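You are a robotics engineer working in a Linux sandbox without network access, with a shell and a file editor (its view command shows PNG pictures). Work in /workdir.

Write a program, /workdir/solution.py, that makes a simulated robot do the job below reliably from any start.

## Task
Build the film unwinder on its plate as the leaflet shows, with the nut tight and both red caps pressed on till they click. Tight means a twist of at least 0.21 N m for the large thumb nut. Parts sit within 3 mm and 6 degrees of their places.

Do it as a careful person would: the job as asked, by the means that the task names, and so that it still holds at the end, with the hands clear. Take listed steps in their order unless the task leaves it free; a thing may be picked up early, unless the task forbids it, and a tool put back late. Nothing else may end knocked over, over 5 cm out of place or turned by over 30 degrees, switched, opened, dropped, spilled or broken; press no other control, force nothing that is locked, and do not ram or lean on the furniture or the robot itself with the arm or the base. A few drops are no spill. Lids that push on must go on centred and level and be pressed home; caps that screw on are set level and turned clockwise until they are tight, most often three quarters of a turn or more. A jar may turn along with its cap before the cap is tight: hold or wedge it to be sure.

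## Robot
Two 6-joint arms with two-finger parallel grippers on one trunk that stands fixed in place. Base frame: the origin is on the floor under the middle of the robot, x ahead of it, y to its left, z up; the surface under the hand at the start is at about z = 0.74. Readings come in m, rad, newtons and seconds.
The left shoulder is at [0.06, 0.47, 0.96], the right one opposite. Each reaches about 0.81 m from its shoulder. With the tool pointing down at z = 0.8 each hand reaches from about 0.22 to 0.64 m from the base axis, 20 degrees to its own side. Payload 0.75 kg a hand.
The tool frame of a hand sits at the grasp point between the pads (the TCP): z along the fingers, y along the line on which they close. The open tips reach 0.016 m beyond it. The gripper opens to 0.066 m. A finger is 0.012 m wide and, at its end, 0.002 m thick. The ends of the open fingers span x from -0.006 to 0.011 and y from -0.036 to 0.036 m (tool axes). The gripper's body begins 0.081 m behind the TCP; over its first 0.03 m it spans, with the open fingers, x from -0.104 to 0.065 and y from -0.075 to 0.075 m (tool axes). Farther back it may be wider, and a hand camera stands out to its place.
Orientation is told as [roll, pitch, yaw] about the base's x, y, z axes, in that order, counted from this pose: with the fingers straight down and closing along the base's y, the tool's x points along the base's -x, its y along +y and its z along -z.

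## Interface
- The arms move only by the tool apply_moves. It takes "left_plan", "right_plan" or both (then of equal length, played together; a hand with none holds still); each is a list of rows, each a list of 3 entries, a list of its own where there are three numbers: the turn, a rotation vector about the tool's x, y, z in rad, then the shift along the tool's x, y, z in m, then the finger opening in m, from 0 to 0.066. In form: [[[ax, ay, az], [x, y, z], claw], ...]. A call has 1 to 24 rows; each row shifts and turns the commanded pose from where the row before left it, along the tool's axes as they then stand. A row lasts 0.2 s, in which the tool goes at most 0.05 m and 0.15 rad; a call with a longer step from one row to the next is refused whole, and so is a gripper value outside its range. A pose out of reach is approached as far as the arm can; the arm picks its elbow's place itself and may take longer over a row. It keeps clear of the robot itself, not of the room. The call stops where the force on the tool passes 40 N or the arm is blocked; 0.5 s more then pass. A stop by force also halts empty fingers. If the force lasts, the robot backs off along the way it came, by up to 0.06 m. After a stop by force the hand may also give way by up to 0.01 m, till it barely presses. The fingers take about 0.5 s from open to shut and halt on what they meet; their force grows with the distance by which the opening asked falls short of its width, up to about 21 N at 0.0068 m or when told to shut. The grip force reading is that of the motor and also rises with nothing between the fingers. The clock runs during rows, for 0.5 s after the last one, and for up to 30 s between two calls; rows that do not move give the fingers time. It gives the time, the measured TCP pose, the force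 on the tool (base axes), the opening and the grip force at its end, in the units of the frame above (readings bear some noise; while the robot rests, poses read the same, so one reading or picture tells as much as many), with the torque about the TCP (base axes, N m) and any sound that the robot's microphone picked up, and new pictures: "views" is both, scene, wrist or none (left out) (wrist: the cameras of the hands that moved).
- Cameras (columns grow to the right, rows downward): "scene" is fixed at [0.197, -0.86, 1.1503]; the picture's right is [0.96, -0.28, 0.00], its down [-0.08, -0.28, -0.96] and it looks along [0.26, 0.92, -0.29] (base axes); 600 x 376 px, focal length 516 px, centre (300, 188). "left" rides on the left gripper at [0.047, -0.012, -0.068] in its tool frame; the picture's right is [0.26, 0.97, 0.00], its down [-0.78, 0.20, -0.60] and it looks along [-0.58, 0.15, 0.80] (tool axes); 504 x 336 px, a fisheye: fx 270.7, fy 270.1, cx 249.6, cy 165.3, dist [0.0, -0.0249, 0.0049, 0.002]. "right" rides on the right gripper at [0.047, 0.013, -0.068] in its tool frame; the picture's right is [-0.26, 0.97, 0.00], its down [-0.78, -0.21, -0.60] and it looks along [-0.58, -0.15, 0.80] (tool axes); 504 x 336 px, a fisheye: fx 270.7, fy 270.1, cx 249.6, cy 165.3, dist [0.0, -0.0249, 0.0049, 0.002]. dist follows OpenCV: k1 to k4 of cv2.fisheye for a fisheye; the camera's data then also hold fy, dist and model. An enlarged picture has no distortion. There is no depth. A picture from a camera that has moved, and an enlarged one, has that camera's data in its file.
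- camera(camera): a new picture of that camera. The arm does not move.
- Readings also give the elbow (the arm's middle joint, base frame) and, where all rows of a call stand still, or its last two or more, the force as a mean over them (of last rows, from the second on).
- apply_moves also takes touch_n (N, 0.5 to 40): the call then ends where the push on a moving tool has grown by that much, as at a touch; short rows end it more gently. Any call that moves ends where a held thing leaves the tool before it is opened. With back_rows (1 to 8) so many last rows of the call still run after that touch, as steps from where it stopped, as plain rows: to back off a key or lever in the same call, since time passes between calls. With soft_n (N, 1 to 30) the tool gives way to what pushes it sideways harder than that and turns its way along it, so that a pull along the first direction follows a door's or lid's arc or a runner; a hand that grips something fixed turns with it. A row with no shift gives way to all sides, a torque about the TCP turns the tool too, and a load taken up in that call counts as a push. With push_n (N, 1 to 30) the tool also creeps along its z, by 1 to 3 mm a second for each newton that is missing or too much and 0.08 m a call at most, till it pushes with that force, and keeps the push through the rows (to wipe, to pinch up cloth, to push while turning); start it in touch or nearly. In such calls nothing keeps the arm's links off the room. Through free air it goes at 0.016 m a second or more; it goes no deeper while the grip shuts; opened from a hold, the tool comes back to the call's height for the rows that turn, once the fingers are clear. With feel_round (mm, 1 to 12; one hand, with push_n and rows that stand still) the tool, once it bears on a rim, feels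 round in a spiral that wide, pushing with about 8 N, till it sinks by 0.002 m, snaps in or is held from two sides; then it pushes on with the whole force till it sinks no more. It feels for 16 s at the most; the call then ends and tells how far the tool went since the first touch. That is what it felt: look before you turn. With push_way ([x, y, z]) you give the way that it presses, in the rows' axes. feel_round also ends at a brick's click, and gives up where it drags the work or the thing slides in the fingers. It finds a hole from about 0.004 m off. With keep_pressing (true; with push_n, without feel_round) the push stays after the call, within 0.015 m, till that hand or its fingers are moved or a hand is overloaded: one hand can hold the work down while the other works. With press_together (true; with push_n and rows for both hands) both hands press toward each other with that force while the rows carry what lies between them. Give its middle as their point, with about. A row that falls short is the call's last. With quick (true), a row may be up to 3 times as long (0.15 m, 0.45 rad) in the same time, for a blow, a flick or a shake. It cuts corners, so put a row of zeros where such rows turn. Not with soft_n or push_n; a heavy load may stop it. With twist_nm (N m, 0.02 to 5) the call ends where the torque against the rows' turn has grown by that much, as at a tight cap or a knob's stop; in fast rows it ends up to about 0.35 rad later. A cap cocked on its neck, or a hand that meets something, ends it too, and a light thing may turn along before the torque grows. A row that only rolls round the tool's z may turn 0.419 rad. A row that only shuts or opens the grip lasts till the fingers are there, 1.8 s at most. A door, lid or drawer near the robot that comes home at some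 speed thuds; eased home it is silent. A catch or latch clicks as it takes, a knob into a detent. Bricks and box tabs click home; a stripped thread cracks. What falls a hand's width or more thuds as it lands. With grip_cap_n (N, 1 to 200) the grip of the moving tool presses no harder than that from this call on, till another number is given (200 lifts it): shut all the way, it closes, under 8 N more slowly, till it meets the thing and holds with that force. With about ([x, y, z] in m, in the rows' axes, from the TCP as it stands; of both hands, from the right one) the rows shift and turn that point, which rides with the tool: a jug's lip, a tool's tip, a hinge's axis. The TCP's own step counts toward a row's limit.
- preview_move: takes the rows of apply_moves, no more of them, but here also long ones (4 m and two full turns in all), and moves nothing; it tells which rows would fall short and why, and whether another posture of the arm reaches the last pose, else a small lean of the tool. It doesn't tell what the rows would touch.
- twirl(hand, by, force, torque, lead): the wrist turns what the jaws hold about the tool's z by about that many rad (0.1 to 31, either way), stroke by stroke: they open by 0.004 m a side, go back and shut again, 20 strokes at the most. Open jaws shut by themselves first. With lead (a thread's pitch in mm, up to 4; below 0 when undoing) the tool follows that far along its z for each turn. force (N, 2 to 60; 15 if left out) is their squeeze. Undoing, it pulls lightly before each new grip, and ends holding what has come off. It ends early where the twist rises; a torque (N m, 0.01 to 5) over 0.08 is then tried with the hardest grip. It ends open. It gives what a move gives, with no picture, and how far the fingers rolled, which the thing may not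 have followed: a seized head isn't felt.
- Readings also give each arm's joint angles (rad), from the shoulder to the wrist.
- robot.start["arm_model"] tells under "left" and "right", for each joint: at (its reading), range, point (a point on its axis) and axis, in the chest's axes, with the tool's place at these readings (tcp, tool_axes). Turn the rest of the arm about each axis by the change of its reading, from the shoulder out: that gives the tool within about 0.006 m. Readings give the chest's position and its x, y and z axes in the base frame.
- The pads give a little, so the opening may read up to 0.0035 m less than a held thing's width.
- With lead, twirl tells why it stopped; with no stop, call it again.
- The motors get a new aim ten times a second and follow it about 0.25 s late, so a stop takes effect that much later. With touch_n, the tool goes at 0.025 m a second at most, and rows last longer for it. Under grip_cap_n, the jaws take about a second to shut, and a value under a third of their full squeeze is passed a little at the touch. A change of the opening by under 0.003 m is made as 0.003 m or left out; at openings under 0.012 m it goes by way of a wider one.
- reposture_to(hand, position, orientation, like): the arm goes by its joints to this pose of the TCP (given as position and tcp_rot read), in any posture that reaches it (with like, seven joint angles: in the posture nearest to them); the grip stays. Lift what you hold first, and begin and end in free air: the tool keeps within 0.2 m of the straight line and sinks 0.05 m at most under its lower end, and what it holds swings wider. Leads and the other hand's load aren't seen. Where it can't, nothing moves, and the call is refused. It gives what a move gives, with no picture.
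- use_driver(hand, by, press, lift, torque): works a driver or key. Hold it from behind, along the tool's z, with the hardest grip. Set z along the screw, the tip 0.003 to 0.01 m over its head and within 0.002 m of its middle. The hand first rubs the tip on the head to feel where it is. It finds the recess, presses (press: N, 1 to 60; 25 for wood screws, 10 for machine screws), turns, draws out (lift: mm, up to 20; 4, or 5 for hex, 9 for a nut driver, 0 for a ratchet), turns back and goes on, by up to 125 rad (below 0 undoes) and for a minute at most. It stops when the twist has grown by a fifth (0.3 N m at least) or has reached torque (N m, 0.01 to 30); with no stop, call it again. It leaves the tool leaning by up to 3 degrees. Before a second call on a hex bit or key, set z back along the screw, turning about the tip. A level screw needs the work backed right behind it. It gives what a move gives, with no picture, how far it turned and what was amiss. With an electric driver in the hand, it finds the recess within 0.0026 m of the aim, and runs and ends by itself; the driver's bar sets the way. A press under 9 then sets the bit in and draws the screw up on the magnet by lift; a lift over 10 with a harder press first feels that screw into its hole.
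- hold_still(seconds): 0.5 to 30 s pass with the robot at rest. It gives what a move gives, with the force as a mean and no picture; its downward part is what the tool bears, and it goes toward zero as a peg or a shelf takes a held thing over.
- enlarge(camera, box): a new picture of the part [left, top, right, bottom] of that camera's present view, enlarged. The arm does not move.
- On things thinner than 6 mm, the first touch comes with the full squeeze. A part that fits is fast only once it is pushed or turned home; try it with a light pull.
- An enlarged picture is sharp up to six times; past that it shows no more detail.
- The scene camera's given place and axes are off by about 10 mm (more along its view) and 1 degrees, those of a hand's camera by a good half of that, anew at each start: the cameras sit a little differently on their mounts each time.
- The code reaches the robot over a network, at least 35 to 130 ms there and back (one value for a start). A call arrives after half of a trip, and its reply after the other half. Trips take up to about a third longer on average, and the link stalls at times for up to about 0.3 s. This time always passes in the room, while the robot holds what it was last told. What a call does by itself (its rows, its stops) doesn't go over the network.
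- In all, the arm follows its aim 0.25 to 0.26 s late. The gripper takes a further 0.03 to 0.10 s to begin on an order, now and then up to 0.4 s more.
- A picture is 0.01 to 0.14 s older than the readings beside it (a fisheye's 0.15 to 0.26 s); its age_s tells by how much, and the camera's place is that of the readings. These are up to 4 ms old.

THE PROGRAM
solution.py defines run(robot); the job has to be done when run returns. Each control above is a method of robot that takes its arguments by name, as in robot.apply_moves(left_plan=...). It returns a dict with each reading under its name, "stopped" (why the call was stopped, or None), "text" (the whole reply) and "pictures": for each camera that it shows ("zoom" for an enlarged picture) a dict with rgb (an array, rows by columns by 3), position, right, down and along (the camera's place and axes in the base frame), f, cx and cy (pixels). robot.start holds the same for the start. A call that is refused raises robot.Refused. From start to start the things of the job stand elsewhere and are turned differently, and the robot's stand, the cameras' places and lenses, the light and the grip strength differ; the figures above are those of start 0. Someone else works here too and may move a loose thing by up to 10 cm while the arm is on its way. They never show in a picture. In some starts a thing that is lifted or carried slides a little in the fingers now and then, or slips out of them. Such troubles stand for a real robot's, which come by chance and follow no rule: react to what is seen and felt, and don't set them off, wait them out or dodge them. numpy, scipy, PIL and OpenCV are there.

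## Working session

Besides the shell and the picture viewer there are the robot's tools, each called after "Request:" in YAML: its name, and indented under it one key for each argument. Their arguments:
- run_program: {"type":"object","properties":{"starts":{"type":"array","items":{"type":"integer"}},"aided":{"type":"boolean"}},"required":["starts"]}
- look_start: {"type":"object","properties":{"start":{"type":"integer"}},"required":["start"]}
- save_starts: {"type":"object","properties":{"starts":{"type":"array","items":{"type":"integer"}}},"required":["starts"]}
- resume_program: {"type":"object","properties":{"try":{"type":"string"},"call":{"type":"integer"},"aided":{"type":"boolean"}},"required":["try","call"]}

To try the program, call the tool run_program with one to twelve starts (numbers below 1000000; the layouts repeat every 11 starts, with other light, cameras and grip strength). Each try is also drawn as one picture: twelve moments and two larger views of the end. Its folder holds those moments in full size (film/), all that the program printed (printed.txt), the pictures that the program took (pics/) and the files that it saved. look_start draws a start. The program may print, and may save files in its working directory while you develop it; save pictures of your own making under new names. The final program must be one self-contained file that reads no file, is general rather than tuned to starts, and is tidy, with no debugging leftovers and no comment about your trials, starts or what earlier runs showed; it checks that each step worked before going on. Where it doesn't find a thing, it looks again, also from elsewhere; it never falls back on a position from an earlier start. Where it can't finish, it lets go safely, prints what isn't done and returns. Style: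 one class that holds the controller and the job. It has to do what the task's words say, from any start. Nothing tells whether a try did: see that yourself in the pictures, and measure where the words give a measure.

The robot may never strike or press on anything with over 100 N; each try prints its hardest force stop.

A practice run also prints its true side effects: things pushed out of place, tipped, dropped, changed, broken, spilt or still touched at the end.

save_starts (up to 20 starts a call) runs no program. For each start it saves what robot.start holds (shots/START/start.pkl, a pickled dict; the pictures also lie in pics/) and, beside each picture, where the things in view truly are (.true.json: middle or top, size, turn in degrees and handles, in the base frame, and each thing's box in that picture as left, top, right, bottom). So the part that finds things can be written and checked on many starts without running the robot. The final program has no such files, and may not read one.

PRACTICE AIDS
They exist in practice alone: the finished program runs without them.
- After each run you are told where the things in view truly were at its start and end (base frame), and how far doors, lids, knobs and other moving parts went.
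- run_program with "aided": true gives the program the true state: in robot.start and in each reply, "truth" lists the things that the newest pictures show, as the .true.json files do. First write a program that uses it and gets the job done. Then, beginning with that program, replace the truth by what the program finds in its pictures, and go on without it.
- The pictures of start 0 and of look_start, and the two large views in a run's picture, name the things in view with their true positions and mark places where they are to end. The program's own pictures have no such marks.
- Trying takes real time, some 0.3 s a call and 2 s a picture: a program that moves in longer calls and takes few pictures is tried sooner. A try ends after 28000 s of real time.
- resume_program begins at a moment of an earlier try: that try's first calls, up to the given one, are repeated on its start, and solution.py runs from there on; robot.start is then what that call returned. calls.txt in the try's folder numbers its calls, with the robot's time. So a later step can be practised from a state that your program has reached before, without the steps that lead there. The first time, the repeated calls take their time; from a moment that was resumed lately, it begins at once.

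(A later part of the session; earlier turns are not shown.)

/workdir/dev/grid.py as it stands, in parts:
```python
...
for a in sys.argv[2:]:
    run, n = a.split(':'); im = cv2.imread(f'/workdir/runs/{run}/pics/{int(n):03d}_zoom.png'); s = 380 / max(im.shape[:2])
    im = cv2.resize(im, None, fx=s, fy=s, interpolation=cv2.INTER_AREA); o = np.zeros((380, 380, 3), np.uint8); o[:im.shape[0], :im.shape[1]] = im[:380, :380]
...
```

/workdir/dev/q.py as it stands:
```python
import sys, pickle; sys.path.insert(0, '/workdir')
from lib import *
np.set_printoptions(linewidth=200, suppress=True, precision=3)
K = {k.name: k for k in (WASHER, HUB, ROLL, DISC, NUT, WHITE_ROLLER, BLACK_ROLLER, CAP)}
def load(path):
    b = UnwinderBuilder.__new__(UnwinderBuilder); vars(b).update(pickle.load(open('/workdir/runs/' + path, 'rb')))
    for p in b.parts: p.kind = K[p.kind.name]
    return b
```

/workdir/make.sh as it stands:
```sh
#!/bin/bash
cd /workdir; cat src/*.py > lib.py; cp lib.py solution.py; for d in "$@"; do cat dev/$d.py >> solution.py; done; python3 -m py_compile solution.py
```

View /workdir/v/a.png

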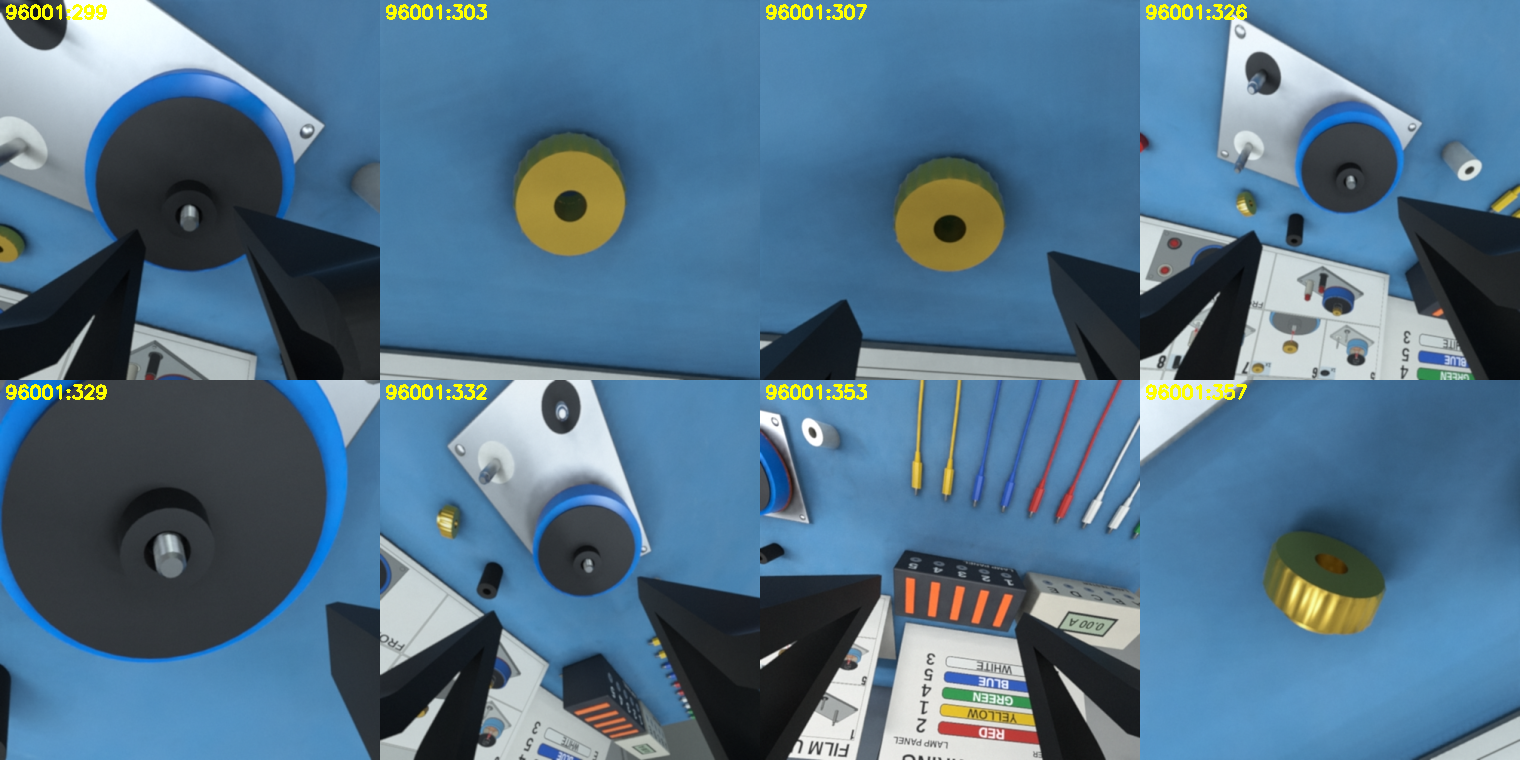

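```bash
cd /workdir; for f in runs/*/printed.txt; do n=$(basename $(dirname $f)); r=${n%%_*}; if [ "$r" -ge 24 ] 2>/dev/null; then if grep -q "left the tool\|is not held\|sits badly\|out of reach" $f; then echo "== $n: $(grep -h 'Mishap\|Giving\|built' $f | sed 's/the commanded pose.*//; s/Mishap: //' | cut -c1-90 | tr '\n' '|')"; fi; fi; done; ls -d runs/0[2-5]* | wc -l
```

```text
== 026_start51: 182 the film roll is not held.|774 The film unwinder is built.|
== 026_start52: 127 the right arm stopped: stopped in row 4 (right hand): the held thing left the tool; |258 the clamp disc is not where it was seen.|768 The film unwinder is built.|
== 029_start606: 671 the left arm stopped: out of reach.|742 The film unwinder is built.|
== 029_start808: 588 the red cap sits badly in the fingers.|706 The film unwinder is built.|
== 040_start73001: 434 the right arm stopped: stopped in row 5 (right hand): the held thing left the tool; |1036 The film unwinder is built.|
== 042_start84005: the brake washer does not go on.|the right arm stopped: stopped in row 4 (right hand): the held thing left the tool; |the right arm stopped: stopped in row 4 (right hand): the held thing left the tool; |The film unwinder is built.|
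== 043_start84005: 219 the brake washer does not go on.|363 the right arm stopped: stopped in row 4 (right hand): the held thing left the tool; |1025 The film unwinder is built.|
== 045_start95004: the thumb nut is not held.|The film unwinder is built.|
== 045_start95009: the right arm stopped: stopped in row 4 (right hand): the held thing left the tool; |The film unwinder is built.|
== 045_start95011: the right arm stopped: stopped in row 4 (right hand): the held thing left the tool; |The film unwinder is built.|
== 052_start96001: the right arm stopped: stopped in row 4 (right hand): the held thing left the tool; |the thumb nut is not where it was seen.|the thumb nut is not where it was seen.|the thumb nut is not where it was seen.|the thumb nut is not where it was seen.|the thumb nut is not where it was seen.|the thumb nut is not where it was seen.|the thumb nut is not where it was seen.|Giving up: the thumb nut is not where it was seen. Not fitted: thumb nut, white roller, bl|
== 052_start96003: the film roll is not where it was seen.|the thumb nut is not held.|The film unwinder is built.|
== 052_start96005: the left arm stopped: out of reach.|the left arm stopped: out of reach.|the left arm stopped: out of reach.|the left arm stopped: out of reach.|The film unwinder is built.|
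99
```

```bash
cd /workdir; cat runs/052_start96005/printed.txt; cat dev/drop.py; cat dev/multi.py; cat dev/show.py
```

```text
Mishap: the left arm stopped: out of reach.
Mishap: the left arm stopped: out of reach.
Mishap: the left arm stopped: out of reach.
Mishap: the left arm stopped: out of reach.
The film unwinder is built.


def build(self):
    for k in range(8):
        part = self.parts[5 + k % 2]
        try:
            if part.frame is None: continue
            part.tries = []
            plan = self.plan(part); hand, lean, side = plan.way
            arm, grip = self.arms[hand], grip_pose(part.kind, lean, side)
            self.approach(arm, part, grip, plan.taking); self.grip(arm, part, grip, plan.taking)
            h = (0.03, 0.03, 0.05, 0.05, 0.07, 0.07, 0.09, 0.09)[k]
            self.lift(arm, TABLE + h - 0.015)
            t = self.tool(arm); arm.load = None
            self.glide(arm, [raised(t, 0.06)], opening=part.kind.width + 0.004)
            print('dropped', part.kind.name, h, lean)
            self.look_at(arm, part.frame[:3, 3], 0.1)
        except Mishap as m:
            print('mishap', m); self.recover()
UnwinderBuilder.build = build
"""python3 dev/multi.py out.png RUN:call RUN:call ... : overlays from several runs"""
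import sys; sys.path.insert(0, '/workdir/dev')
from show import *
ims = []; cache = {}
for a in sys.argv[2:]:
    run, call = a.split(':')
    if run not in cache: cache[run] = pickle.load(open(f'/workdir/runs/{run}/views.pkl', 'rb'))
    ims += [overlay(v, size=520 if len(sys.argv) <= 8 else 400) for v in cache[run] if v.call == int(call)]
sheet(ims, sys.argv[1], min(len(ims), 3 if len(ims) <= 6 else 4))
"""python3 dev/show.py RUN out.png call call ... : overlays of part fits"""
import sys, pickle; sys.path.insert(0, '/workdir')
from lib import *
K = {k.name: k for k in (WASHER, HUB, ROLL, DISC, NUT, WHITE_ROLLER, BLACK_ROLLER, CAP)}
def overlay(v, kind=None, frame=None, size=520):
    im = np.uint8(np.clip(v.image, 0, 255)).copy(); s = size / max(im.shape[:2])
    im = cv2.resize(im, None, fx=s, fy=s, interpolation=cv2.INTER_AREA)
    if kind is None and hasattr(v, 'fit'): kind, frame = K[v.fit[0]], v.fit[2]
    if kind is not None:
        eye = carried(inverse(frame), v.camera[:3, 3])
        for pts, *_ in part_edges(kind, eye, False):
            w = carried(frame, pts); w = w[~behind_fingers(v, w)]
            for p in project(v, w) * s: cv2.circle(im, (int(p[0]), int(p[1])), 1, (0, 255, 0), -1)
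    cv2.putText(im, str(getattr(v, 'call', '')), (5, 18), 0, .6, (255, 255, 0), 2)
    out = np.zeros((size, size, 3), np.uint8); out[:im.shape[0], :im.shape[1]] = im
    return out
def sheet(ims, name, cols=3):
    while len(ims) % cols: ims.append(np.zeros_like(ims[0]))
    cv2.imwrite(name, np.vstack([np.hstack(ims[i:i + cols]) for i in range(0, len(ims), cols)])[..., ::-1])
if __name__ == '__main__':
    V = pickle.load(open(f'/workdir/runs/{sys.argv[1]}/views.pkl', 'rb')); calls = [int(c) for c in sys.argv[3:]]
    ims = [overlay(v, size=520 if len(calls) <= 6 else 400) for v in V if v.call in calls]
    sheet(ims, sys.argv[2], min(len(ims), 3 if len(calls) <= 6 else 4))
```

```bash
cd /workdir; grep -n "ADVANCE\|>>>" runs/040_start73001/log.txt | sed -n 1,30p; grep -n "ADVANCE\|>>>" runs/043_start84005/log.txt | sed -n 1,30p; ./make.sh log
```

```text
110:>>> 66 before brake washer [(False, 0.0, None), (False, 0.0, None), (False, 0.0, None)]
111:ADVANCE 66 brake washer
177:ADVANCE 122 brake washer
191:>>> 140 after  brake washer [(True, 0.96, np.float64(-1.5)), (True, 0.96, np.float64(-1.1)), (True, 0.94, np.float64(-1.6))]
259:>>> 155 before roll hub [(False, 0.05, None), (False, 0.02, None), (False, 0.06, None)]
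260:ADVANCE 155 roll hub
341:ADVANCE 209 roll hub
353:>>> 225 after  roll hub [(True, 0.96, np.float64(-1.2)), (True, 0.96, np.float64(-1.8)), (True, 0.95, np.float64(-1.1))]
415:>>> 240 before film roll [(False, 0.0, None), (False, 0.0, None), (False, 0.0, None)]
416:ADVANCE 240 film roll
499:ADVANCE 300 film roll
511:>>> 316 after  film roll [(True, 0.98, np.float64(-1.5)), (True, 0.97, np.float64(-1.5)), (True, 0.97, np.float64(-1.5))]
549:>>> 331 before clamp disc [(False, 0.0, None), (False, 0.0, None), (False, 0.0, None)]
550:ADVANCE 331 clamp disc
631:ADVANCE 381 clamp disc
661:>>> 397 after  clamp disc [(True, 0.73, np.float64(-2.1)), (True, 0.55, np.float64(-1.8)), (True, 0.82, np.float64(-1.9))]
681:>>> 412 before thumb nut [(False, 0.0, None), (False, 0.0, None), (False, 0.0, None)]
682:ADVANCE 412 thumb nut
709:>>> 434 Mishap: the right arm stopped: stopped in row 5 (right hand): the held thing left the tool; the commanded pose is now the measured one.
713:ADVANCE 437 thumb nut
738:ADVANCE 464 thumb nut
821:ADVANCE 544 thumb nut
1035:>>> 708 after  thumb nut [(True, 0.99, np.float64(-7.4)), (True, 1.0, np.float64(-7.4)), (True, 1.0, np.float64(-7.6))]
1097:>>> 723 before white roller [(False, 0.13, None), (False, 0.22, None), (False, 0.1, None)]
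1098:ADVANCE 723 white roller
1160:ADVANCE 777 white roller
1173:>>> 793 after  white roller [(True, 0.88, np.float64(-0.4)), (True, 0.91, np.float64(-0.4)), (True, 0.94, np.float64(0.6))]
1235:>>> 808 before black roller [(True, 0.73, np.float64(28.9)), (True, 0.74, np.float64(29.4)), (False, 0.14, None)]
1236:ADVANCE 808 black roller
1300:ADVANCE 861 black roller
34:ADVANCE 48 brake washer
195:>>> 219 Mishap: the brake washer does not go on.
216:ADVANCE 236 brake washer
281:ADVANCE 294 brake washer
282:ADVANCE 294 roll hub
343:ADVANCE 345 roll hub
344:ADVANCE 345 film roll
368:>>> 363 Mishap: the right arm stopped: stopped in row 4 (right hand): the held thing left the tool; the commanded pose is now the measured one.
372:ADVANCE 366 film roll
439:ADVANCE 393 film roll
537:ADVANCE 454 film roll
538:ADVANCE 454 clamp disc
612:ADVANCE 504 clamp disc
613:ADVANCE 504 thumb nut
670:ADVANCE 554 thumb nut
1014:ADVANCE 795 white roller
1079:ADVANCE 855 white roller
1080:ADVANCE 855 black roller
1151:ADVANCE 921 black roller
1152:ADVANCE 921 red cap
1211:ADVANCE 973 red cap
1212:ADVANCE 973 red cap
1273:ADVANCE 1025 red cap
1274:>>> 1025 The film unwinder is built.
```

Request:
run_program:
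  starts: [96005,96001]

```text
start 96005: the program ran to its end; ended at 876 s after 724 calls; force stops 1, the hardest at 40 N; side effects: none; picture: runs/053_start96005/film.png
truly, at the start (base frame, m): brake washer middle [0.44, -0.259, 0.744], turned -57.0 degrees; roll hub middle [0.333, -0.249, 0.756], turned 10.0 degrees; guard film roll middle [0.315, 0.035, 0.755], turned -89.0 degrees; clamp disc middle [0.279, -0.119, 0.747], turned -4.0 degrees; black guide roller middle [0.578, -0.254, 0.762], turned -31.0 degrees; white guide roller middle [0.52, 0.03, 0.762], turned -19.0 degrees; large thumb nut middle [0.614, -0.179, 0.747], turned 96.0 degrees; red end cap middle [0.603, 0.061, 0.747], turned -168.0 degrees; red end cap middle [0.597, -0.089, 0.747], turned 30.0 degrees; yellow lead middle [0.326, 0.179, 0.743]; yellow plug middle [0.451, 0.157, 0.746], turned 90.0 degrees; yellow plug middle [0.451, 0.201, 0.746], turned 90.0 degrees; red tape gun middle [0.409, -0.421, 0.769], turned 10.0 degrees; blue plug middle [0.451, 0.245, 0.746], turned 90.0 degrees; blue lead middle [0.326, 0.267, 0.743]; blue plug middle [0.451, 0.289, 0.746], turned 90.0 degrees
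truly, at the end (base frame, m): brake washer middle [0.48, -0.07, 0.752], turned -39.0 degrees; roll hub middle [0.48, -0.07, 0.772], turned 18.0 degrees; guard film roll middle [0.481, -0.07, 0.774], turned -97.0 degrees; clamp disc middle [0.48, -0.069, 0.796], turned -22.0 degrees; black guide roller middle [0.447, -0.166, 0.77], turned -22.0 degrees; white guide roller middle [0.514, -0.167, 0.77], turned -71.0 degrees; large thumb nut middle [0.48, -0.07, 0.81], turned 58.0 degrees; red end cap middle [0.447, -0.167, 0.801], turned 132.0 degrees; red end cap middle [0.513, -0.167, 0.801], turned -4.0 degrees; red lead middle [0.326, 0.355, 0.743]; blue lead middle [0.326, 0.267, 0.743]; red tape gun middle [0.409, -0.421, 0.769], turned 10.0 degrees; yellow lead middle [0.326, 0.179, 0.743]; red plug middle [0.451, 0.333, 0.746], turned 90.0 degrees; red plug middle [0.451, 0.377, 0.746], turned 90.0 degrees; blue plug middle [0.451, 0.289, 0.746], turned 90.0 degrees
truly, parts that move: brown carton left wall turns from 90 (shut) to 0 (open) degrees: 2 at the start, 2 to 2 on the way, 2 at the end; brown carton left bottom flap turns from 90 (shut) to 0 (open) degrees: 0 at the start, 0 to 0 on the way, 0 at the end; brown carton front bottom flap turns from 90 (shut) to 0 (open) degrees: 0 at the start, 0 to 0 on the way, 0 at the end
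268 Mishap: the thumb nut is not where it was seen.
315 Mishap: the right arm stopped: stopped in row 1 (right hand): the force on the tool passed its limit at 40 N (the readings are from after the stop); the commanded pose is now the measured one.
721 The film unwinder is built.

start 96001: the program ran to its end; ended at 780 s after 691 calls; force stops 0; side effects: none; picture: runs/053_start96001/film.png
truly, at the start (base frame, m): brake washer middle [0.214, -0.134, 0.744], turned -169.0 degrees; roll hub middle [0.311, -0.288, 0.756], turned -145.0 degrees; guard film roll middle [0.315, 0.017, 0.755], turned -127.0 degrees; clamp disc middle [0.318, -0.136, 0.747], turned -34.0 degrees; black guide roller middle [0.594, -0.138, 0.762], turned 55.0 degrees; white guide roller middle [0.431, -0.008, 0.762], turned -2.0 degrees; large thumb nut middle [0.601, -0.224, 0.747], turned -117.0 degrees; red end cap middle [0.556, -0.323, 0.747], turned -91.0 degrees; red end cap middle [0.595, -0.346, 0.747], turned 45.0 degrees; red tape gun middle [0.409, -0.471, 0.769], turned 10.0 degrees; yellow lead middle [0.326, 0.129, 0.743]; yellow plug middle [0.451, 0.107, 0.746], turned 90.0 degrees; blue lead middle [0.326, 0.217, 0.743]; yellow plug middle [0.451, 0.151, 0.746], turned 90.0 degrees; blue plug middle [0.451, 0.195, 0.746], turned 90.0 degrees; brown carton left top flap middle [0.43, -0.635, 0.748], turned to 0.0 degrees (shut 90.0, open 0.0)
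truly, at the end (base frame, m): brake washer middle [0.48, -0.12, 0.752], turned -43.0 degrees; roll hub middle [0.48, -0.119, 0.772], turned -135.0 degrees; guard film roll middle [0.48, -0.119, 0.774], turned -153.0 degrees; clamp disc middle [0.48, -0.12, 0.796], turned -42.0 degrees; black guide roller middle [0.447, -0.217, 0.77], turned 106.0 degrees; white guide roller middle [0.513, -0.217, 0.77], turned -25.0 degrees; large thumb nut middle [0.48, -0.12, 0.81], turned -96.0 degrees; red end cap middle [0.447, -0.217, 0.801], turned -33.0 degrees; red end cap middle [0.513, -0.217, 0.801], turned 90.0 degrees; red lead middle [0.326, 0.305, 0.743]; blue lead middle [0.326, 0.217, 0.743]; red tape gun middle [0.409, -0.471, 0.769], turned 10.0 degrees; white plug middle [0.451, 0.371, 0.746], turned 90.0 degrees; red plug middle [0.451, 0.327, 0.746], turned 90.0 degrees; red plug middle [0.451, 0.283, 0.746], turned 90.0 degrees; blue plug middle [0.451, 0.239, 0.746], turned 90.0 degrees
truly, parts that move: brown carton left top flap turns from 90 (shut) to 0 (open) degrees: 0 at the start, 0 to 0 on the way, 0 at the end
688 The film unwinder is built.
```

```bash
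cd /workdir; grep -n "ADVANCE\|>>>" runs/053_start96005/log.txt | head -30; awk '/ADVANCE 2[6-9][0-9] thumb/{f=1} f{print} />>> 315/{c=1} c{n++} n>12{exit}' runs/053_start96005/log.txt | cut -c1-230 | tail -62
```

```text
34:ADVANCE 48 brake washer
97:ADVANCE 104 brake washer
98:ADVANCE 104 roll hub
156:ADVANCE 153 roll hub
157:ADVANCE 153 film roll
223:ADVANCE 209 film roll
224:ADVANCE 209 clamp disc
306:ADVANCE 259 clamp disc
307:ADVANCE 259 thumb nut
319:>>> 268 Mishap: the thumb nut is not where it was seen.
322:ADVANCE 269 thumb nut
330:ADVANCE 282 thumb nut
368:>>> 315 Mishap: the right arm stopped: stopped in row 1 (right hand): the force on the tool passed its limit at 40 N (the readings are from after the stop); the commanded pose is now the measured one.
372:ADVANCE 318 thumb nut
637:ADVANCE 509 white roller
702:ADVANCE 564 white roller
703:ADVANCE 564 black roller
770:ADVANCE 622 black roller
771:ADVANCE 622 red cap
826:ADVANCE 670 red cap
827:ADVANCE 670 red cap
902:ADVANCE 721 red cap
903:>>> 721 The film unwinder is built.
ADVANCE 269 thumb nut
      g 270 r to [ 614.1 -183.2  930. ] miss [ 0.1 -0.   1.8 -0.9 -0.4 -0.1] lead [  3.2 -41.7 -11.4   1.9  11.7  -6.3] q3 0.85 F [ 1.3  0.9 -4.6] edges [-41.5   0.4]
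      g 271 r to [ 340. -130. 1040.] miss [ -0.6   0.1  -4.3  -6.8  10.7 -10.6] lead [  2.6 -34.2   5.7   5.8   7.    8.8] q3 1.26 F [7.5 9.1 1.5] edges [-41.5   0.4]
      g 274 r to [ 480. -130. 1040.] miss [ 2.   2.8 -4.7 -4.5 -4.   1.8] lead [ -0.9  15.4 -16.7  -3.2   1.6   1.5] q3 0.62 F [-11.6 -10.5  -6.3] edges [-41.5   0.4]
      g 277 l to [ 340.  170. 1040.] miss [ 0.9 -0.5 -5.8  6.2 10.8  0.7] lead [ 5.8 18.5 -7.5 -2.3  1.3 10.3] q3 1.41 F [-5.7  7.1 -4.3] edges [-34.6   6.7]
      g 280 l to [ 480.  170. 1040.] miss [ 2.  -1.  -3.5  0.2 -1.1  2.8] lead [-0.8 14.5 -2.7 -7.5 -7.1  2.1] q3 0.87 F [-11.6   7.9  -6.1] edges [-34.6   6.7]
[282-282 t=286] take_stock  [('brake washer', [486, -71, 749]), ('roll hub', [486, -70, 757]), ('film roll', [485, -71, 760]), ('clamp disc', [485, -70, 789]), ('thumb nut', [588, -122, 740]), ('white roller', [526, 28, 740]), ('b
[269-282 t=286] search  
ADVANCE 282 thumb nut
[282-282 t=286] plan  ('thumb nut', 'right', [0.53, 0.0, 2.89, 1.2, 2.1], None)
      g 283 l to [ 270.  350. 1000.] miss [-1.6  0.9 -4.6 21.4 27.4 -2.3] lead [  4.4 -14.2   8.4  -9.5   9.8   6.9] q3 2.14 F [ 6.3 -3.2  0.9] edges [-34.6   6.7]
      g 284 r to [ 563.5 -185.   870. ] miss [2.2 0.2 1.5 3.5 3.3 5.2] lead [ -2.6   7.7 -10.6   4.    1.4  -1.7] q3 1.34 F [-10.3  -3.1   1. ] edges [-41.5   0.4]
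    fit 286 thumb nut share 1.00 n 72 moved [-1.8 -1.7  1.4 -3.  -2.3  0. ] tilt [-2.3  3. ]
[284-286 t=296] measure  
      g 287 r to [ 584.5 -128.   802.6] miss [ 1.  -1.4 -3.4  2.9 -2.7 -1.1] lead [-0.3  5.   6.7  8.7 -8.8 -9.8] q3 1.07 F [2.  0.4 3.9] edges [-41.5   2. ]
      c 288 ask [ 0.8 -1.1 -7.5] got [ 0.8 -1.5 -9.7] at [101.9 -15.   34.2] F [1.5 1.7 3.3] lead [-3.8  1.2  6.4  6.4 -6.2 -5.1] w 45.0
[287-288 t=298] settle True [ 0.2  0.2 -1.7  1.7 -1.1 -0.4]
    fit 290 thumb nut share 0.99 n 71 moved [-0.3  0.6 -0.  -2.4 -1.7  0. ] tilt [-1.7  2.4]
[288-290 t=300] measure  
      c 291 ask [-0.3  1.  -5.7] got [-0.9  0.8 -5.2] at [101.2 -14.7  27.9] F [-5.3 -3.3  3. ] lead [ 1.5  1.6  3.6  5.3 -6.  -7.8] w 45.0
      c 292 ask [ 0.5  0.3 -1.5] got [-0.8 -0.  -2.8] at [100.5 -14.7  25. ] F [-11.9  -5.6   2.5] lead [  2.2  -0.6   4.4   3.3 -12.1  -3.1] w 45.0
[290-292 t=302] settle True [ 1.3  0.4 -0.6  0.8 -6.2 -3.3]
      c 293 ask [ 0.8  0.3 -6. ] got [ 3.3  1.3 -2.5] at [103.7 -13.4  22.6] F [0.1 0.5 3.9] lead [ 1.8  3.7  4.9  1.9 -3.3  2.9] w 45.0
      c 294 ask [-1.2 -0.5 -6. ] got [-1.2 -0.3 -5.1] at [102.6 -13.7  17.4] F [2.2 1.1 3.3] lead [ 2.   5.2  4.3 -0.2 -3.6  7.6] w 45.0
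      c 295 ask [-0.5 -0.3 -6. ] got [-0.6 -0.8 -6. ] at [102.  -14.5  11.4] F [1.1 1.1 3.6] lead [ 1.9  6.4  2.1  1.8 -2.3  1.2] w 45.0
      c 296 ask [-0.1  0.1 -5.5] got [-0.9 -0.4 -6.6] at [101.  -14.9   4.8] F [-8.6 -5.6  3.4] lead [  1.2   7.2 -10.3   4.8   0.1  -4.4] w 45.0
      c 297 ask [ 0.5  0.4 -2.2] got [ 0.8  0.8 -2.7] at [101.8 -14.1   2.1] F [-10.1  -6.1   3.9] lead [ 0.6  3.6 -4.4  8.  -2.8 -9.7] w 45.0
      c 298 ask [-0.  -0.1 -1.5] got [ 0.2  0.3 -1.4] at [102.  -13.8   0.7] F [-11.   -5.5   3.7] lead [ -4.3   1.4   1.1  11.1  -7.1 -12.6] w 45.0
[292-298 t=306] lower True [-0.2 -0.5 -0.3  2.7 -2.2  2.4]
[298-298 t=306] settle True [-0.2 -0.5 -0.3  2.7 -2.2  2.4]
[298-299 t=308] grip  width 28.5 force 21.0
      g 300 r to [ 585.7 -126.2  854.4] miss [  1.6   2.4   5.    5.5 -14.6  -5.2] lead [  0.2 -48.7  -2.7  -7.1  -2.3  12.8] q3 1.04 F [ 0.6  0.6 -6.2] edges [-44.    3.5]
      g 301 r to [486.8 -73.  854.4] miss [-1.8  1.   2.1  9.8  3.2  5.4] lead [ 4.7 -2.1  4.7  3.4 -2.2 -5.8] q3 0.86 F [-14.   -9.1  -0.6] edges [-44.    1.5]
[301-302 t=313] settle True [-0.2 -0.2 -3.1  9.7 -0.7 -0.6]
    plate 304 right share 1.00 n 17 moved [-0.3  0.   1.  -3.5  0.3  3.6]
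    fit 306 thumb nut share 1.00 n 71 moved [-0.5  0.7  0.5 11.  -3.5  0. ] tilt [-1.6 -1.4]
[304-306 t=315] gauge True 
[306-307 t=316] settle True [ 0.7 -0.5 -2.7  0.5  3.8 -3.6]
      c 308 ask [ 0.3 -0.2 -2.5] got [ 2.  -0.1  0.4] at [ 1.3 35.4 81.1] F [-1.5  0.   1.9] lead [-0.6 -2.2  9.3  7.8 -7.5 -1.6] w 28.5
      c 309 ask [-0.6 -0.2 -2.5] got [ 0.6  0.8 -0.9] at [ 1.9 36.2 80.2] F [2.  1.9 3. ] lead [-1.6  0.4 11.2  9.6 -3.5  1. ] w 28.5
      c 310 ask [-1.  -0.7 -2.5] got [-4.1 -2.8 -5.5] at [-2.2 33.3 74.7] F [2.3 1.2 1.4] lead [-0.6  6.2 -3.   6.6  6.7  5.7] w 28.5
      c 311 ask [ 1.2  0.9 -2.5] got [ 1.7  0.9 -3.7] at [-0.5 34.3 71.1] F [-9.3 -6.1  2.1] lead [ 0.7 -2.   0.1  4.9 -5.4 -1.1] w 28.5
      c 312 ask [ 0.2  0.3 -2.5] got [ 0.5  0.3 -1.5] at [ 0.  34.6 69.6] F [-2.2 -1.2  2.6] lead [ 5.9 -0.6  8.1 -0.7 -5.9  1.1] w 28.5
      c 313 ask [-0.   0.1 -2.5] got [-0.1  0.3 -1.6] at [-0.1 34.9 68. ] F [-1.7 -2.2  2.5] lead [ 5.6 -0.1 10.1 -0.5 -8.4 -0.8] w 28.5
      c 314 ask [ 0.   0.  -2.5] got [-0.   0.7 -1.9] at [-0.1 35.6 66.1] F [2.4 0.6 1.9] lead [ 4.8  0.7 10.3 -1.4 -7.2 -0.6] w 28.5
   !! 315 apply_moves {'stopped in row 1 (right hand)': 'the force on the tool passed its limit at 40 N (the readings are from after the stop); the commanded pose is now the measured one'} stopped in row 1 (right hand): the force 
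>>> 315 Mishap: the right arm stopped: stopped in row 1 (right hand): the force on the tool passed its limit at 40 N (the readings are from after the stop); the commanded pose is now the measured one.
[315-316 t=325] let_go  
      g 317 r to [485.9 -73.9 890. ] miss [-1.  -0.3 -8.9 -6.7 12.1  6.3] lead [ -0.  -26.5  -7.7  -1.    5.2  -3.4] q3 0.79 F [ 2.   1.1 -4.4] edges [-44.    0.3]
[315-318 t=327] recover  
ADVANCE 318 thumb nut
stroke right [0.15, 2.25, -0.75, 1.83]
      g 319 r to [488.4 -76.6 879.6] miss [  2.3   0.2   6.6   7.  -12.9   3.2] lead [ 0.7 -8.1 -9.2 -2.2  1.1 -3. ] q3 0.63 F [-14.2 -11.6  -0.8] edges [-44.   -2.6]
    fit 321 thumb nut share 1.00 n 72 moved [-0.1  0.9 -0.2 -0.7 -3.1 -0. ] tilt [-3.1  0.7]
[319-321 t=329] measure  
      g 322 r to [483.8 -70.1 872.4] miss [-0.5  1.5  2.8  5.  -2.  -4.2] lead [ 1.8 -7.4  2.1  3.3 -5.6 -2. ] q3 0.63 F [-3.  -2.9  2. ] edges [-44.   -2.6]
      c 323 ask [-0.4  1.2 -2.6] got [-0.5  1.3 -0.8] at [ -3.1  36.9 104.7] F [ 9.3  6.7 -0.1] lead [  1.7 -40.6   7.2   7.5 -11.3   5.3] w 45.0
      c 324 ask [-0.   0.2 -1.9] got [-0.3 -0.1 -4.8] at [-3.4 36.8 99.9] F [13.4 12.1 -0.6] lead [  1.7 -42.    0.3   7.8  -5.4   2.6] w 45.0
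[322-324 t=333] settle True [ 0.3  0.4  0.4  2.8 -2.5  1. ]
```

```bash
cd /workdir; grep -n reposture runs/052_start96005/calls.txt; tail -1 runs/052_start96005/calls.txt; grep -n "out of reach" -B12 runs/029_start606/log.txt | cut -c1-230 | tail -30
```

```text
596:596 744.0 s reposture_to
599:599 749.4 s reposture_to
602:602 754.1 s reposture_to
605:605 758.8 s reposture_to
725 885.8 s apply_moves
824-[659-661 t=762] settle True [ 0.7 -0.4 -1.4 -5.3 -3.7  1.8]
825-      c 662 ask [ 0.4 -0.2 -6. ] got [ 1.6 -1.5 -2.7] at [101.2  39.3  25.1] F [-2.9  1.1  2.6] lead [ -4.7   5.3  -4.4 -16.1  -0.7  16.8] w 33.9
826-      c 663 ask [-0.6  0.7 -6. ] got [-0.1  2.5 -9. ] at [101.1  41.8  16.1] F [-13.1   5.8   3.9] lead [ -2.4  -0.3  -0.1 -12.   -1.8   5.3] w 33.9
827-      c 664 ask [-0.5 -0.8 -6. ] got [ 0.  -0.6 -4.8] at [101.1  41.2  11.3] F [-7.8  3.6  4.2] lead [ 1.   3.  -0.9 -0.   1.7 -3.2] w 33.9
828-      c 665 ask [-0.5 -0.4 -5.2] got [-1.7 -1.1 -6.9] at [99.5 40.   4.4] F [-2.9  2.2  2.8] lead [ 0.6 -1.4  1.1 -4.9 -2.1  6.2] w 33.9
829-      c 666 ask [ 0.5  0.3 -1.7] got [ 0.2 -0.1 -0.3] at [99.7 39.9  4.1] F [-9.7  3.1  4.5] lead [ 0.1  1.7  0.3 -1.9 -3.6  5.7] w 33.9
830-      c 667 ask [ 0.3  0.3 -1.6] got [ 0.7  0.1 -0.5] at [100.5  40.    3.6] F [-7.2  4.   3.9] lead [ 0.2  2.2  3.3  1.8 -5.5  3. ] w 33.9
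831-      c 668 ask [-0.1  0.2 -1.5] got [-0.6  0.7 -2.8] at [99.8 40.7  0.7] F [-9.5  4.9  4.8] lead [ 0.5  2.5 -2.8 -9.5 -2.2  8.9] w 33.9
832-[661-668 t=768] lower True [ 0.4 -0.3  0.1 -0.9 -5.3 -6.7]
833-[668-668 t=768] settle True [ 0.4 -0.3  0.1 -0.9 -5.3 -6.7]
834-[668-669 t=769] grip  width 17.1 force 28.7
835-      g 670 l to [628.2  91.7 849.3] miss [ 1.4 -1.6  4.7 -2.  -0.5 -1.7] lead [  0.9 -39.2 -16.6 -16.2  12.3  20.5] q3 0.98 F [ 0.3 -0.4 -4.9] edges [-40.    1.5]
836:   !! 671 apply_moves {'left hand out of reach, approached as far as the arm can': "row 6 (row 6: the arm can't take that pose from this posture; short by 0.012 m and 0.105 rad)"} None
837:>>> 671 Mishap: the left arm stopped: out of reach.
```

```bash
cd /workdir; sed -n '808,823p;834,880p' runs/029_start606/log.txt | cut -c1-220; grep -h " plan " runs/053_start96005/log.txt | cut -c1-160
```

```text
    fit 651 red cap share 0.88 n 107 moved [ 0.1  0.1  1.3 -7.1  5.4  0. ] tilt [5.4 7.1]
[649-651 t=747] inspect True ('red cap', array([ 33.1, -61.9,  46.3]))
ADVANCE 651 red cap
ADVANCE 651 red cap
[651-651 t=747] plan  ('red cap', 'left', [0.9, 0.0, 8.61, -1.2, -0.0], None)
      g 652 r to [560.  -23.3 930. ] miss [-0.7  1.   2.1  1.7  0.1  6.8] lead [ -1.3 -38.9   2.2  -2.7  -4.4   0.8] q3 0.67 F [-3.  -3.2 -4.7] edges [-39.   6.]
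      g 653 r to [ 270. -350. 1000.] miss [ -0.4  -1.8  -5.8 -25.1  32.3  -0. ] lead [ -6.5 -11.5   7.   -8.6  11.9  -3.7] q3 2.14 F [6.5 4.8 1.9] edges [-39.   6.]
      g 654 l to [579.8 221.4 870. ] miss [0.2 3.2 3.2 6.8 1.3 5.2] lead [ -4.2   5.2 -11.1 -13.4   5.6  10.3] q3 1.53 F [-10.3   1.2   2.6] edges [-40.5  12.1]
    fit 656 red cap share 0.97 n 108 moved [ -2.4   1.5  -0.9   6.4 -12.3  -0. ] tilt [-12.3  -6.4]
[654-656 t=757] measure  
      g 657 l to [628.2  92.2 799.3] miss [  1.7   0.    6.4 -10.  -12.4   1.4] lead [-0.5  1.   1.4  6.9 -4.4 -9.6] q3 0.94 F [-11.6   6.1   4.9] edges [-40.5   8.2]
[657-657 t=760] settle True [  1.9  -0.1  -1.5 -10.  -12.4   1.4]
    fit 659 red cap share 0.95 n 104 moved [  0.5  -0.7   2.4   5.7 -12.6  -0. ] tilt [-12.6  -5.7]
[657-659 t=761] measure  
      c 660 ask [ 1.6 -0.4 -4.3] got [ 1.3 -0.2 -3.8] at [99.6 40.7 29.4] F [-10.    5.3   3.9] lead [-4.8  1.8 -0.7  1.7 -3.1 -2.9] w 33.9
      c 661 ask [ 0.6 -0.2 -1.2] got [-0.   0.1 -1.6] at [99.5 40.8 27.8] F [-13.1   5.3   4.8] lead [ -5.    1.9   0.7  11.7  -6.5 -11.6] w 33.9
[668-669 t=769] grip  width 17.1 force 28.7
      g 670 l to [628.2  91.7 849.3] miss [ 1.4 -1.6  4.7 -2.  -0.5 -1.7] lead [  0.9 -39.2 -16.6 -16.2  12.3  20.5] q3 0.98 F [ 0.3 -0.4 -4.9] edges [-40.    1.5]
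   !! 671 apply_moves {'left hand out of reach, approached as far as the arm can': "row 6 (row 6: the arm can't take that pose from this posture; short by 0.012 m and 0.105 rad)"} None
>>> 671 Mishap: the left arm stopped: out of reach.
      g 673 l to [381.3  15.8 849.3] miss [ 0.6 -2.2  5.  -5.4 -0.6  4.5] lead [  1.3   1.5 -26.9  -3.7  14.3   1.6] q3 1.06 F [-4.5 12.9  2. ] edges [-40.    1.5]
      g 674 l to [381.3  15.8 780.3] miss [  2.   -3.5   5.8 -19.4  -4.    1.2] lead [ -0.6  -6.4 -14.3  -6.2  -2.6   3.2] q3 1.02 F [-5.3 11.9  3.6] edges [-40.   -1.3]
      c 675 ask [ 1.6 -3.1  0. ] got [ 2.4 -3.1  0.2] at [-141.3  -23.8    8. ] F [-3.6  6.9  4.3] lead [-3.4 -8.  -9.7 -7.8 -4.2  5.1] w 17.1
[674-675 t=780] settle True [-0.4 -0.8 -2.5 -3.1 -1.6 -1.3]
    fit 677 red cap share 0.70 n 61 moved [ -2.   -1.2  -0.6  28.5 -29.6   0.1] tilt [-29.9 -26.5]
    fit 677 red cap share 0.40 n 32 moved [  1.    1.1  -0.5  43.2 -92.9   0.2] tilt [-93.1 -41.1]
    fit 677 red cap share 0.36 n 32 moved [  0.    0.1  -0.3 -33.5  13.7   0.1] tilt [13.4 35.5]
    fit 677 red cap share 0.68 n 61 moved [ -5.3  -2.7   2.3  15.8 -10.2  -0.1] tilt [-10.5 -13.8]
    fit 677 red cap share 0.44 n 41 moved [ -0.7  -1.5  -2.3   3.  -88.9   0.1] tilt [-89.1  -1. ]
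    fit 677 red cap share 0.26 n 26 moved [ 0.2  1.2 -0.9 -0.9 60.3 -0. ] tilt [59.9  2.9]
    fit 677 red cap share 0.64 n 58 moved [  0.5   0.4   3.5  43.  -32.9   0.2] tilt [-33.3 -41. ]
    fit 677 red cap share 0.26 n 23 moved [  0.6   0.8  -0.4 -17.7 -27.8   0.2] tilt [-28.2  19.7]
    fit 677 red cap share 0.31 n 29 moved [ 1.1 -0.9 -3.4 67.3 -2.5  0. ] tilt [ -2.8 -65.3]
    fit 677 red cap share 0.13 n 11 moved [-0.5  0.5 -0.7 92.7  7.6  0.2] tilt [  7.3 -90.5]
    fit 677 red cap share 0.37 n 37 moved [ -1.8   0.6  -1.8  37.  -42.9   0.4] tilt [135.7  53.1]
    fit 677 red cap share 0.40 n 27 moved [ 2.4  1.8 -1.1 10.3 42.6 -0.1] tilt [219.6  79.5]
    fit 677 red cap share 0.29 n 23 moved [-0.5  0.1 -1.  27.3 11.1  0. ] tilt [-167.7 -112.6]
    fit 677 red cap share 0.68 n 61 moved [ -3.2  -2.   -1.1 -67.1 145.1  -0.3] tilt [-34.6 -19.2]
    fit 677 red cap share 0.38 n 35 moved [ -0.9  -0.2   1.1 -51.9  42.8  -0. ] tilt [42.4 53.9]
    fit 677 red cap share 0.24 n 20 moved [  3.5   3.1  -1.3  30.9 -45.9   0. ] tilt [-46.3 -28.9]
[675-677 t=781] gauge True 
      c 678 ask [ 0.5  0.7 -4. ] got [ 1.2  0.8 -3.4] at [-141.3  -24.9    3.6] F [  3.4 -11.5  -3.9] lead [ -2.7 -41.7   5.7   1.1  -6.7   1.7] w 17.1
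      c 679 ask [-0.2  0.2 -4. ] got [-0.9  0.6 -4.7] at [-142.2  -24.3   -1.1] F [  4.1 -12.3  -5.2] lead [ -2.3 -41.    4.1  -3.8  -5.5   5.2] w 17.1
      c 680 ask [ 0.3 -0.1 -4. ] got [-0.2  0.5 -4. ] at [-142.4  -23.8   -5.1] F [ 0.4 -3.   3.1] lead [-3.  -2.3 -5.6 -5.6 -1.3 -5.3] w 17.1
      c 681 ask [ 0.5 -0.5 -4. ] got [ 0.6 -0.2 -0.8] at [-141.8  -23.9   -5.9] F [-7.2 15.9  9.6] lead [ -3.4   3.9 -16.3  -4.1  -5.7   1.1] w 17.1
[677-682 t=786] lower False [ -0.   -0.5 -18.5  -4.8   2.    0.7]
[682-683 t=787] let_go  
      g 684 l to [383.8  18.7 792. ] miss [ 1.2 -2.2  7.3 -4.4 -8.3  0.7] lead [ -1.4 -47.4  -6.2  -1.3  12.4  -7.6] q3 1.06 F [  5.3 -12.8  -6.7] edges [-42.6  -3.6]
[672-684 t=789] put_down  
      g 685 l to [382.6  20.9 890. ] miss [-1.2 -1.1  3.2 -8.9 -1.7  1.6] lead [  1.  -48.8 -14.6   0.8   7.1  -3.7] q3 1.05 F [-0.4  0.5 -4.7] edges [-44.8  -3.6]
[671-685 t=790] recover  
ADVANCE 685 red cap
[685-685 t=790] plan  ('red cap', 'right', [0.3, 0.0, 0.6, 1.05, 0.75], None)
      g 686 l to [383.8  22.  930. ] miss [ 0.7 -1.4  3.8 -8.5 -7.9  0.1] lead [  1.7 -47.3 -12.5  -3.5   6.3  -1.3] q3 1.01 F [ 0.3  0.5 -5.4] edges [-44.8  -3.6]
      g 687 l to [ 270.  350. 1000.] miss [ 1.   0.8 -5.1  6.2 21.2  5.2] lead [ -7.6 -24.9   3.2   1.9   6.5  -6.5] q3 2.14 F [ 6.  -4.3  1.7] edges [-44.8  -3.6]
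      g 688 r to [372.9  -9.4 870. ] miss [-1.7  0.9 -2.4  0.4  8.2  5.1] lead [  4.7  11.   -6.8   6.9   2.3 -10.8] q3 1.35 F [ -6.6 -10.6  -1.4] edges [-39.    7.8]
    fit 690 red cap share 0.99 n 131 moved [ 1.8  4.1 -2.3  0.1  1.2  0. ] tilt [ 1.2 -0.1]
[688-690 t=798] measure  
      g 691 r to [390.9  23.1 803.4] miss [-0.1 -1.6 -1.2 -0.3  2.5 -1.3] lead [  2.    5.7  17.8   8.  -10.7  -8.3] q3 1.15 F [1.6 3.7 3.2] edges [-39.    7.1]
      c 692 ask [-0.1 -1.3 -5.8] got [ 0.2 -0.6 -5.7] at [-138.1  -16.3   34.4] F [1.2 3.8 4.1] lead [-2.4  5.1 18.7  7.3 -7.9 -1.2] w 33.9
[691-692 t=800] settle True [-0.4 -1.  -3.6 -1.5  3.4 -6.3]
    fit 694 red cap share 0.92 n 122 moved [-0.2  0.   0.   0.8  1.9  0. ] tilt [ 1.9 -0.8]
[692-694 t=802] measure  
[48-48 t=55] plan  ('brake washer', 'right', [0.08, 0.0, 0.83, 0.45, 0.75], None)
[104-104 t=119] plan  ('roll hub', 'right', [0.08, 0.0, 0.45, 0.6, 0.75], None)
[153-153 t=165] plan  ('film roll', 'right', [0.08, 1.0, 0.15, 1.2, 1.05], None)
[209-209 t=216] plan  ('clamp disc', 'right', [0.08, 0.0, 0.28, 1.05, 0.75], None)
[259-259 t=262] plan  ('thumb nut', 'right', [0.38, 0.0, 0.99, 0.45, 1.2], None)
[282-282 t=286] plan  ('thumb nut', 'right', [0.53, 0.0, 2.89, 1.2, 2.1], None)
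[509-509 t=664] plan  ('white roller', 'right', [0.6, 0.0, 2.41, 0.45, -0.45], None)
[564-564 t=717] plan  ('black roller', 'right', [0.08, 0.0, 0.1, 0.45, 0.6], None)
[622-622 t=771] plan  ('red cap', 'right', [0.45, 0.0, 1.58, 0.6, -0.0], None)
[670-670 t=816] plan  ('red cap', 'left', [0.9, 0.0, 8.27, -0.0, -1.05], None)
```

```bash
cd /workdir; sed -n '570,640p' runs/052_start96005/calls.txt | tr '\n' ';'; echo; ls runs/052_start96005/film; ls runs/052_start96005/pics/*zoom.png | sed 's/.*\///; s/_zoom.png//' | tail -25 | tr '\n' ' '; cat dev/plans.py | head -50; cat dev/stress.py | head -60
```

```text
570 712.0 s apply_moves;571 713.1 s hold_still;572 713.3 s enlarge;573 716.7 s apply_moves;574 719.0 s apply_moves;575 721.8 s apply_moves;576 722.9 s hold_still;577 723.0 s enlarge;578 725.4 s apply_moves;579 726.4 s apply_moves;580 727.2 s apply_moves;581 728.2 s apply_moves;582 729.4 s hold_still;583 729.5 s enlarge;584 730.5 s apply_moves;585 731.3 s apply_moves;586 732.2 s apply_moves;587 733.0 s apply_moves;588 733.8 s apply_moves;589 734.7 s apply_moves;590 735.5 s apply_moves;591 736.4 s apply_moves;592 737.2 s apply_moves;593 738.4 s apply_moves;594 739.9 s apply_moves;595 742.6 s apply_moves;596 744.0 s reposture_to;597 746.8 s apply_moves;598 748.1 s apply_moves;599 749.4 s reposture_to;600 752.1 s apply_moves;601 753.2 s apply_moves;602 754.1 s reposture_to;603 756.7 s apply_moves;604 757.9 s apply_moves;605 758.8 s reposture_to;606 764.1 s apply_moves;607 765.1 s apply_moves;608 766.0 s apply_moves;609 767.1 s hold_still;610 767.2 s enlarge;611 768.8 s apply_moves;612 769.7 s apply_moves;613 770.5 s apply_moves;614 771.4 s apply_moves;615 772.2 s apply_moves;616 774.1 s apply_moves;617 775.5 s apply_moves;618 777.0 s apply_moves;619 778.2 s apply_moves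;620 781.5 s apply_moves;621 784.3 s apply_moves;622 785.5 s hold_still;623 785.6 s enlarge;624 787.1 s apply_moves;625 788.0 s apply_moves;626 789.1 s hold_still;627 789.2 s enlarge;628 790.2 s apply_moves;629 791.0 s apply_moves;630 791.9 s apply_moves;631 792.7 s apply_moves;632 793.6 s apply_moves;633 794.4 s apply_moves;634 795.3 s apply_moves;635 796.3 s apply_moves;636 797.2 s apply_moves;637 798.0 s apply_moves;638 799.3 s apply_moves;639 800.7 s apply_moves;640 803.0 s apply_moves;
00_0s.png
01_34s.png
02_77s.png
03_110s.png
04_153s.png
05_213s.png
06_293s.png
07_414s.png
08_573s.png
09_670s.png
10_784s.png
11_886s.png
455 485 511 516 532 534 564 568 572 590 592 624 629 635 663 677 681 699 701 724 728 732 747 749 778 import sys, glob, time, re; sys.path.insert(0,'/workdir/dev')
from q import *
import lib
from multiprocessing import Pool
base = float(sys.argv[2]) if len(sys.argv) > 2 else None
def one(d):
    out = []
    seen = set()
    for f in sorted(glob.glob(d + '/at*.pkl'), key=lambda s: int(re.findall(r'at(\d+)', s)[0])):
        b = load(f.split('runs/')[1])
        part = next((p for p in b.parts if not p.fitted), None)
        if part is None or part.frame is None or b.on_post(part): continue
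        i = b.parts.index(part) if False else [id(p) for p in b.parts].index(id(part))
        if i in seen: continue
        seen.add(i); part.tries = []
        if base: b.clutter = np.where(b.clutter > TABLE + 0.05, np.maximum(b.clutter, TABLE + base), b.clutter).astype(np.float32)
        t = time.process_time()
        try:
            r = b.plan(part)
            if r.cost > 1.5: out.append('%s@%d,%d %s l%.2f h%.2f/%.2f c%.1f%s' % (part.kind.name.split()[-1], *(part.frame[:2, 3] * 1e3), r.way[0][0], r.way[1], r.taking, r.leaving, r.cost, '' if r.stop is None else ' RELAY %.0fs' % (time.process_time() - t)))
        except Mishap as m: out.append(str(m))
    return d.split('start')[1] + ': ' + ' | '.join(out)
if __name__ == '__main__':
    with Pool(4) as p:
        for s in p.map(one, sorted(glob.glob('/workdir/runs/' + sys.argv[1]))): print(s)
import sys, glob; sys.path.insert(0,'/workdir/dev')
from reg import *
def two(f):
    cv2.setNumThreads(1); out = []
    for v in pickle.load(open(f, 'rb')):
        base = np.float32(v.image); t = v.task; v.image = base; f0 = refit(v)
        if f0.share < .55 or f0.count <= 35: continue
        for g in (0.75, 1.3):
            v.image = np.minimum(base * g, 255); f1 = refit(v)
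            out.append((v.run, v.call, t['kind'], 'held' if t['held'] else 'post' if t['span'] < .006 else 'bench', g, f1.share, f1.count, np.linalg.norm(gap(f1.frame, f0.frame)[:3]) * 1e3, v.bench[1]))
    return out
if __name__ == '__main__':
    R = sum(Pool(2).map(two, sorted(glob.glob('/workdir/reg/*.pkl'))), [])
    print('exposure', np.percentile([r[8] for r in R], (0, 10, 50, 90, 100)))
    for k in K:
        for g in (0.75, 1.3):
            print(k.ljust(13), g, ' | '.join('%s %d/%d fail, %d off' % (m, sum(r[5] < .55 or r[6] <= 35 for r in S), len(S), sum(r[5] >= .55 and r[6] > 35 and r[7] > 1 for r in S)) for m in ('bench', 'held', 'post') for S in [[r for r in R if r[2] == k and r[3] == m and r[4] == g]]))
    for r in R:
        if r[5] < .55 or r[6] <= 35 or r[7] > 1.5: print(*r[:5], '%.2f %d off %.1f exp %.0f' % r[5:])
```

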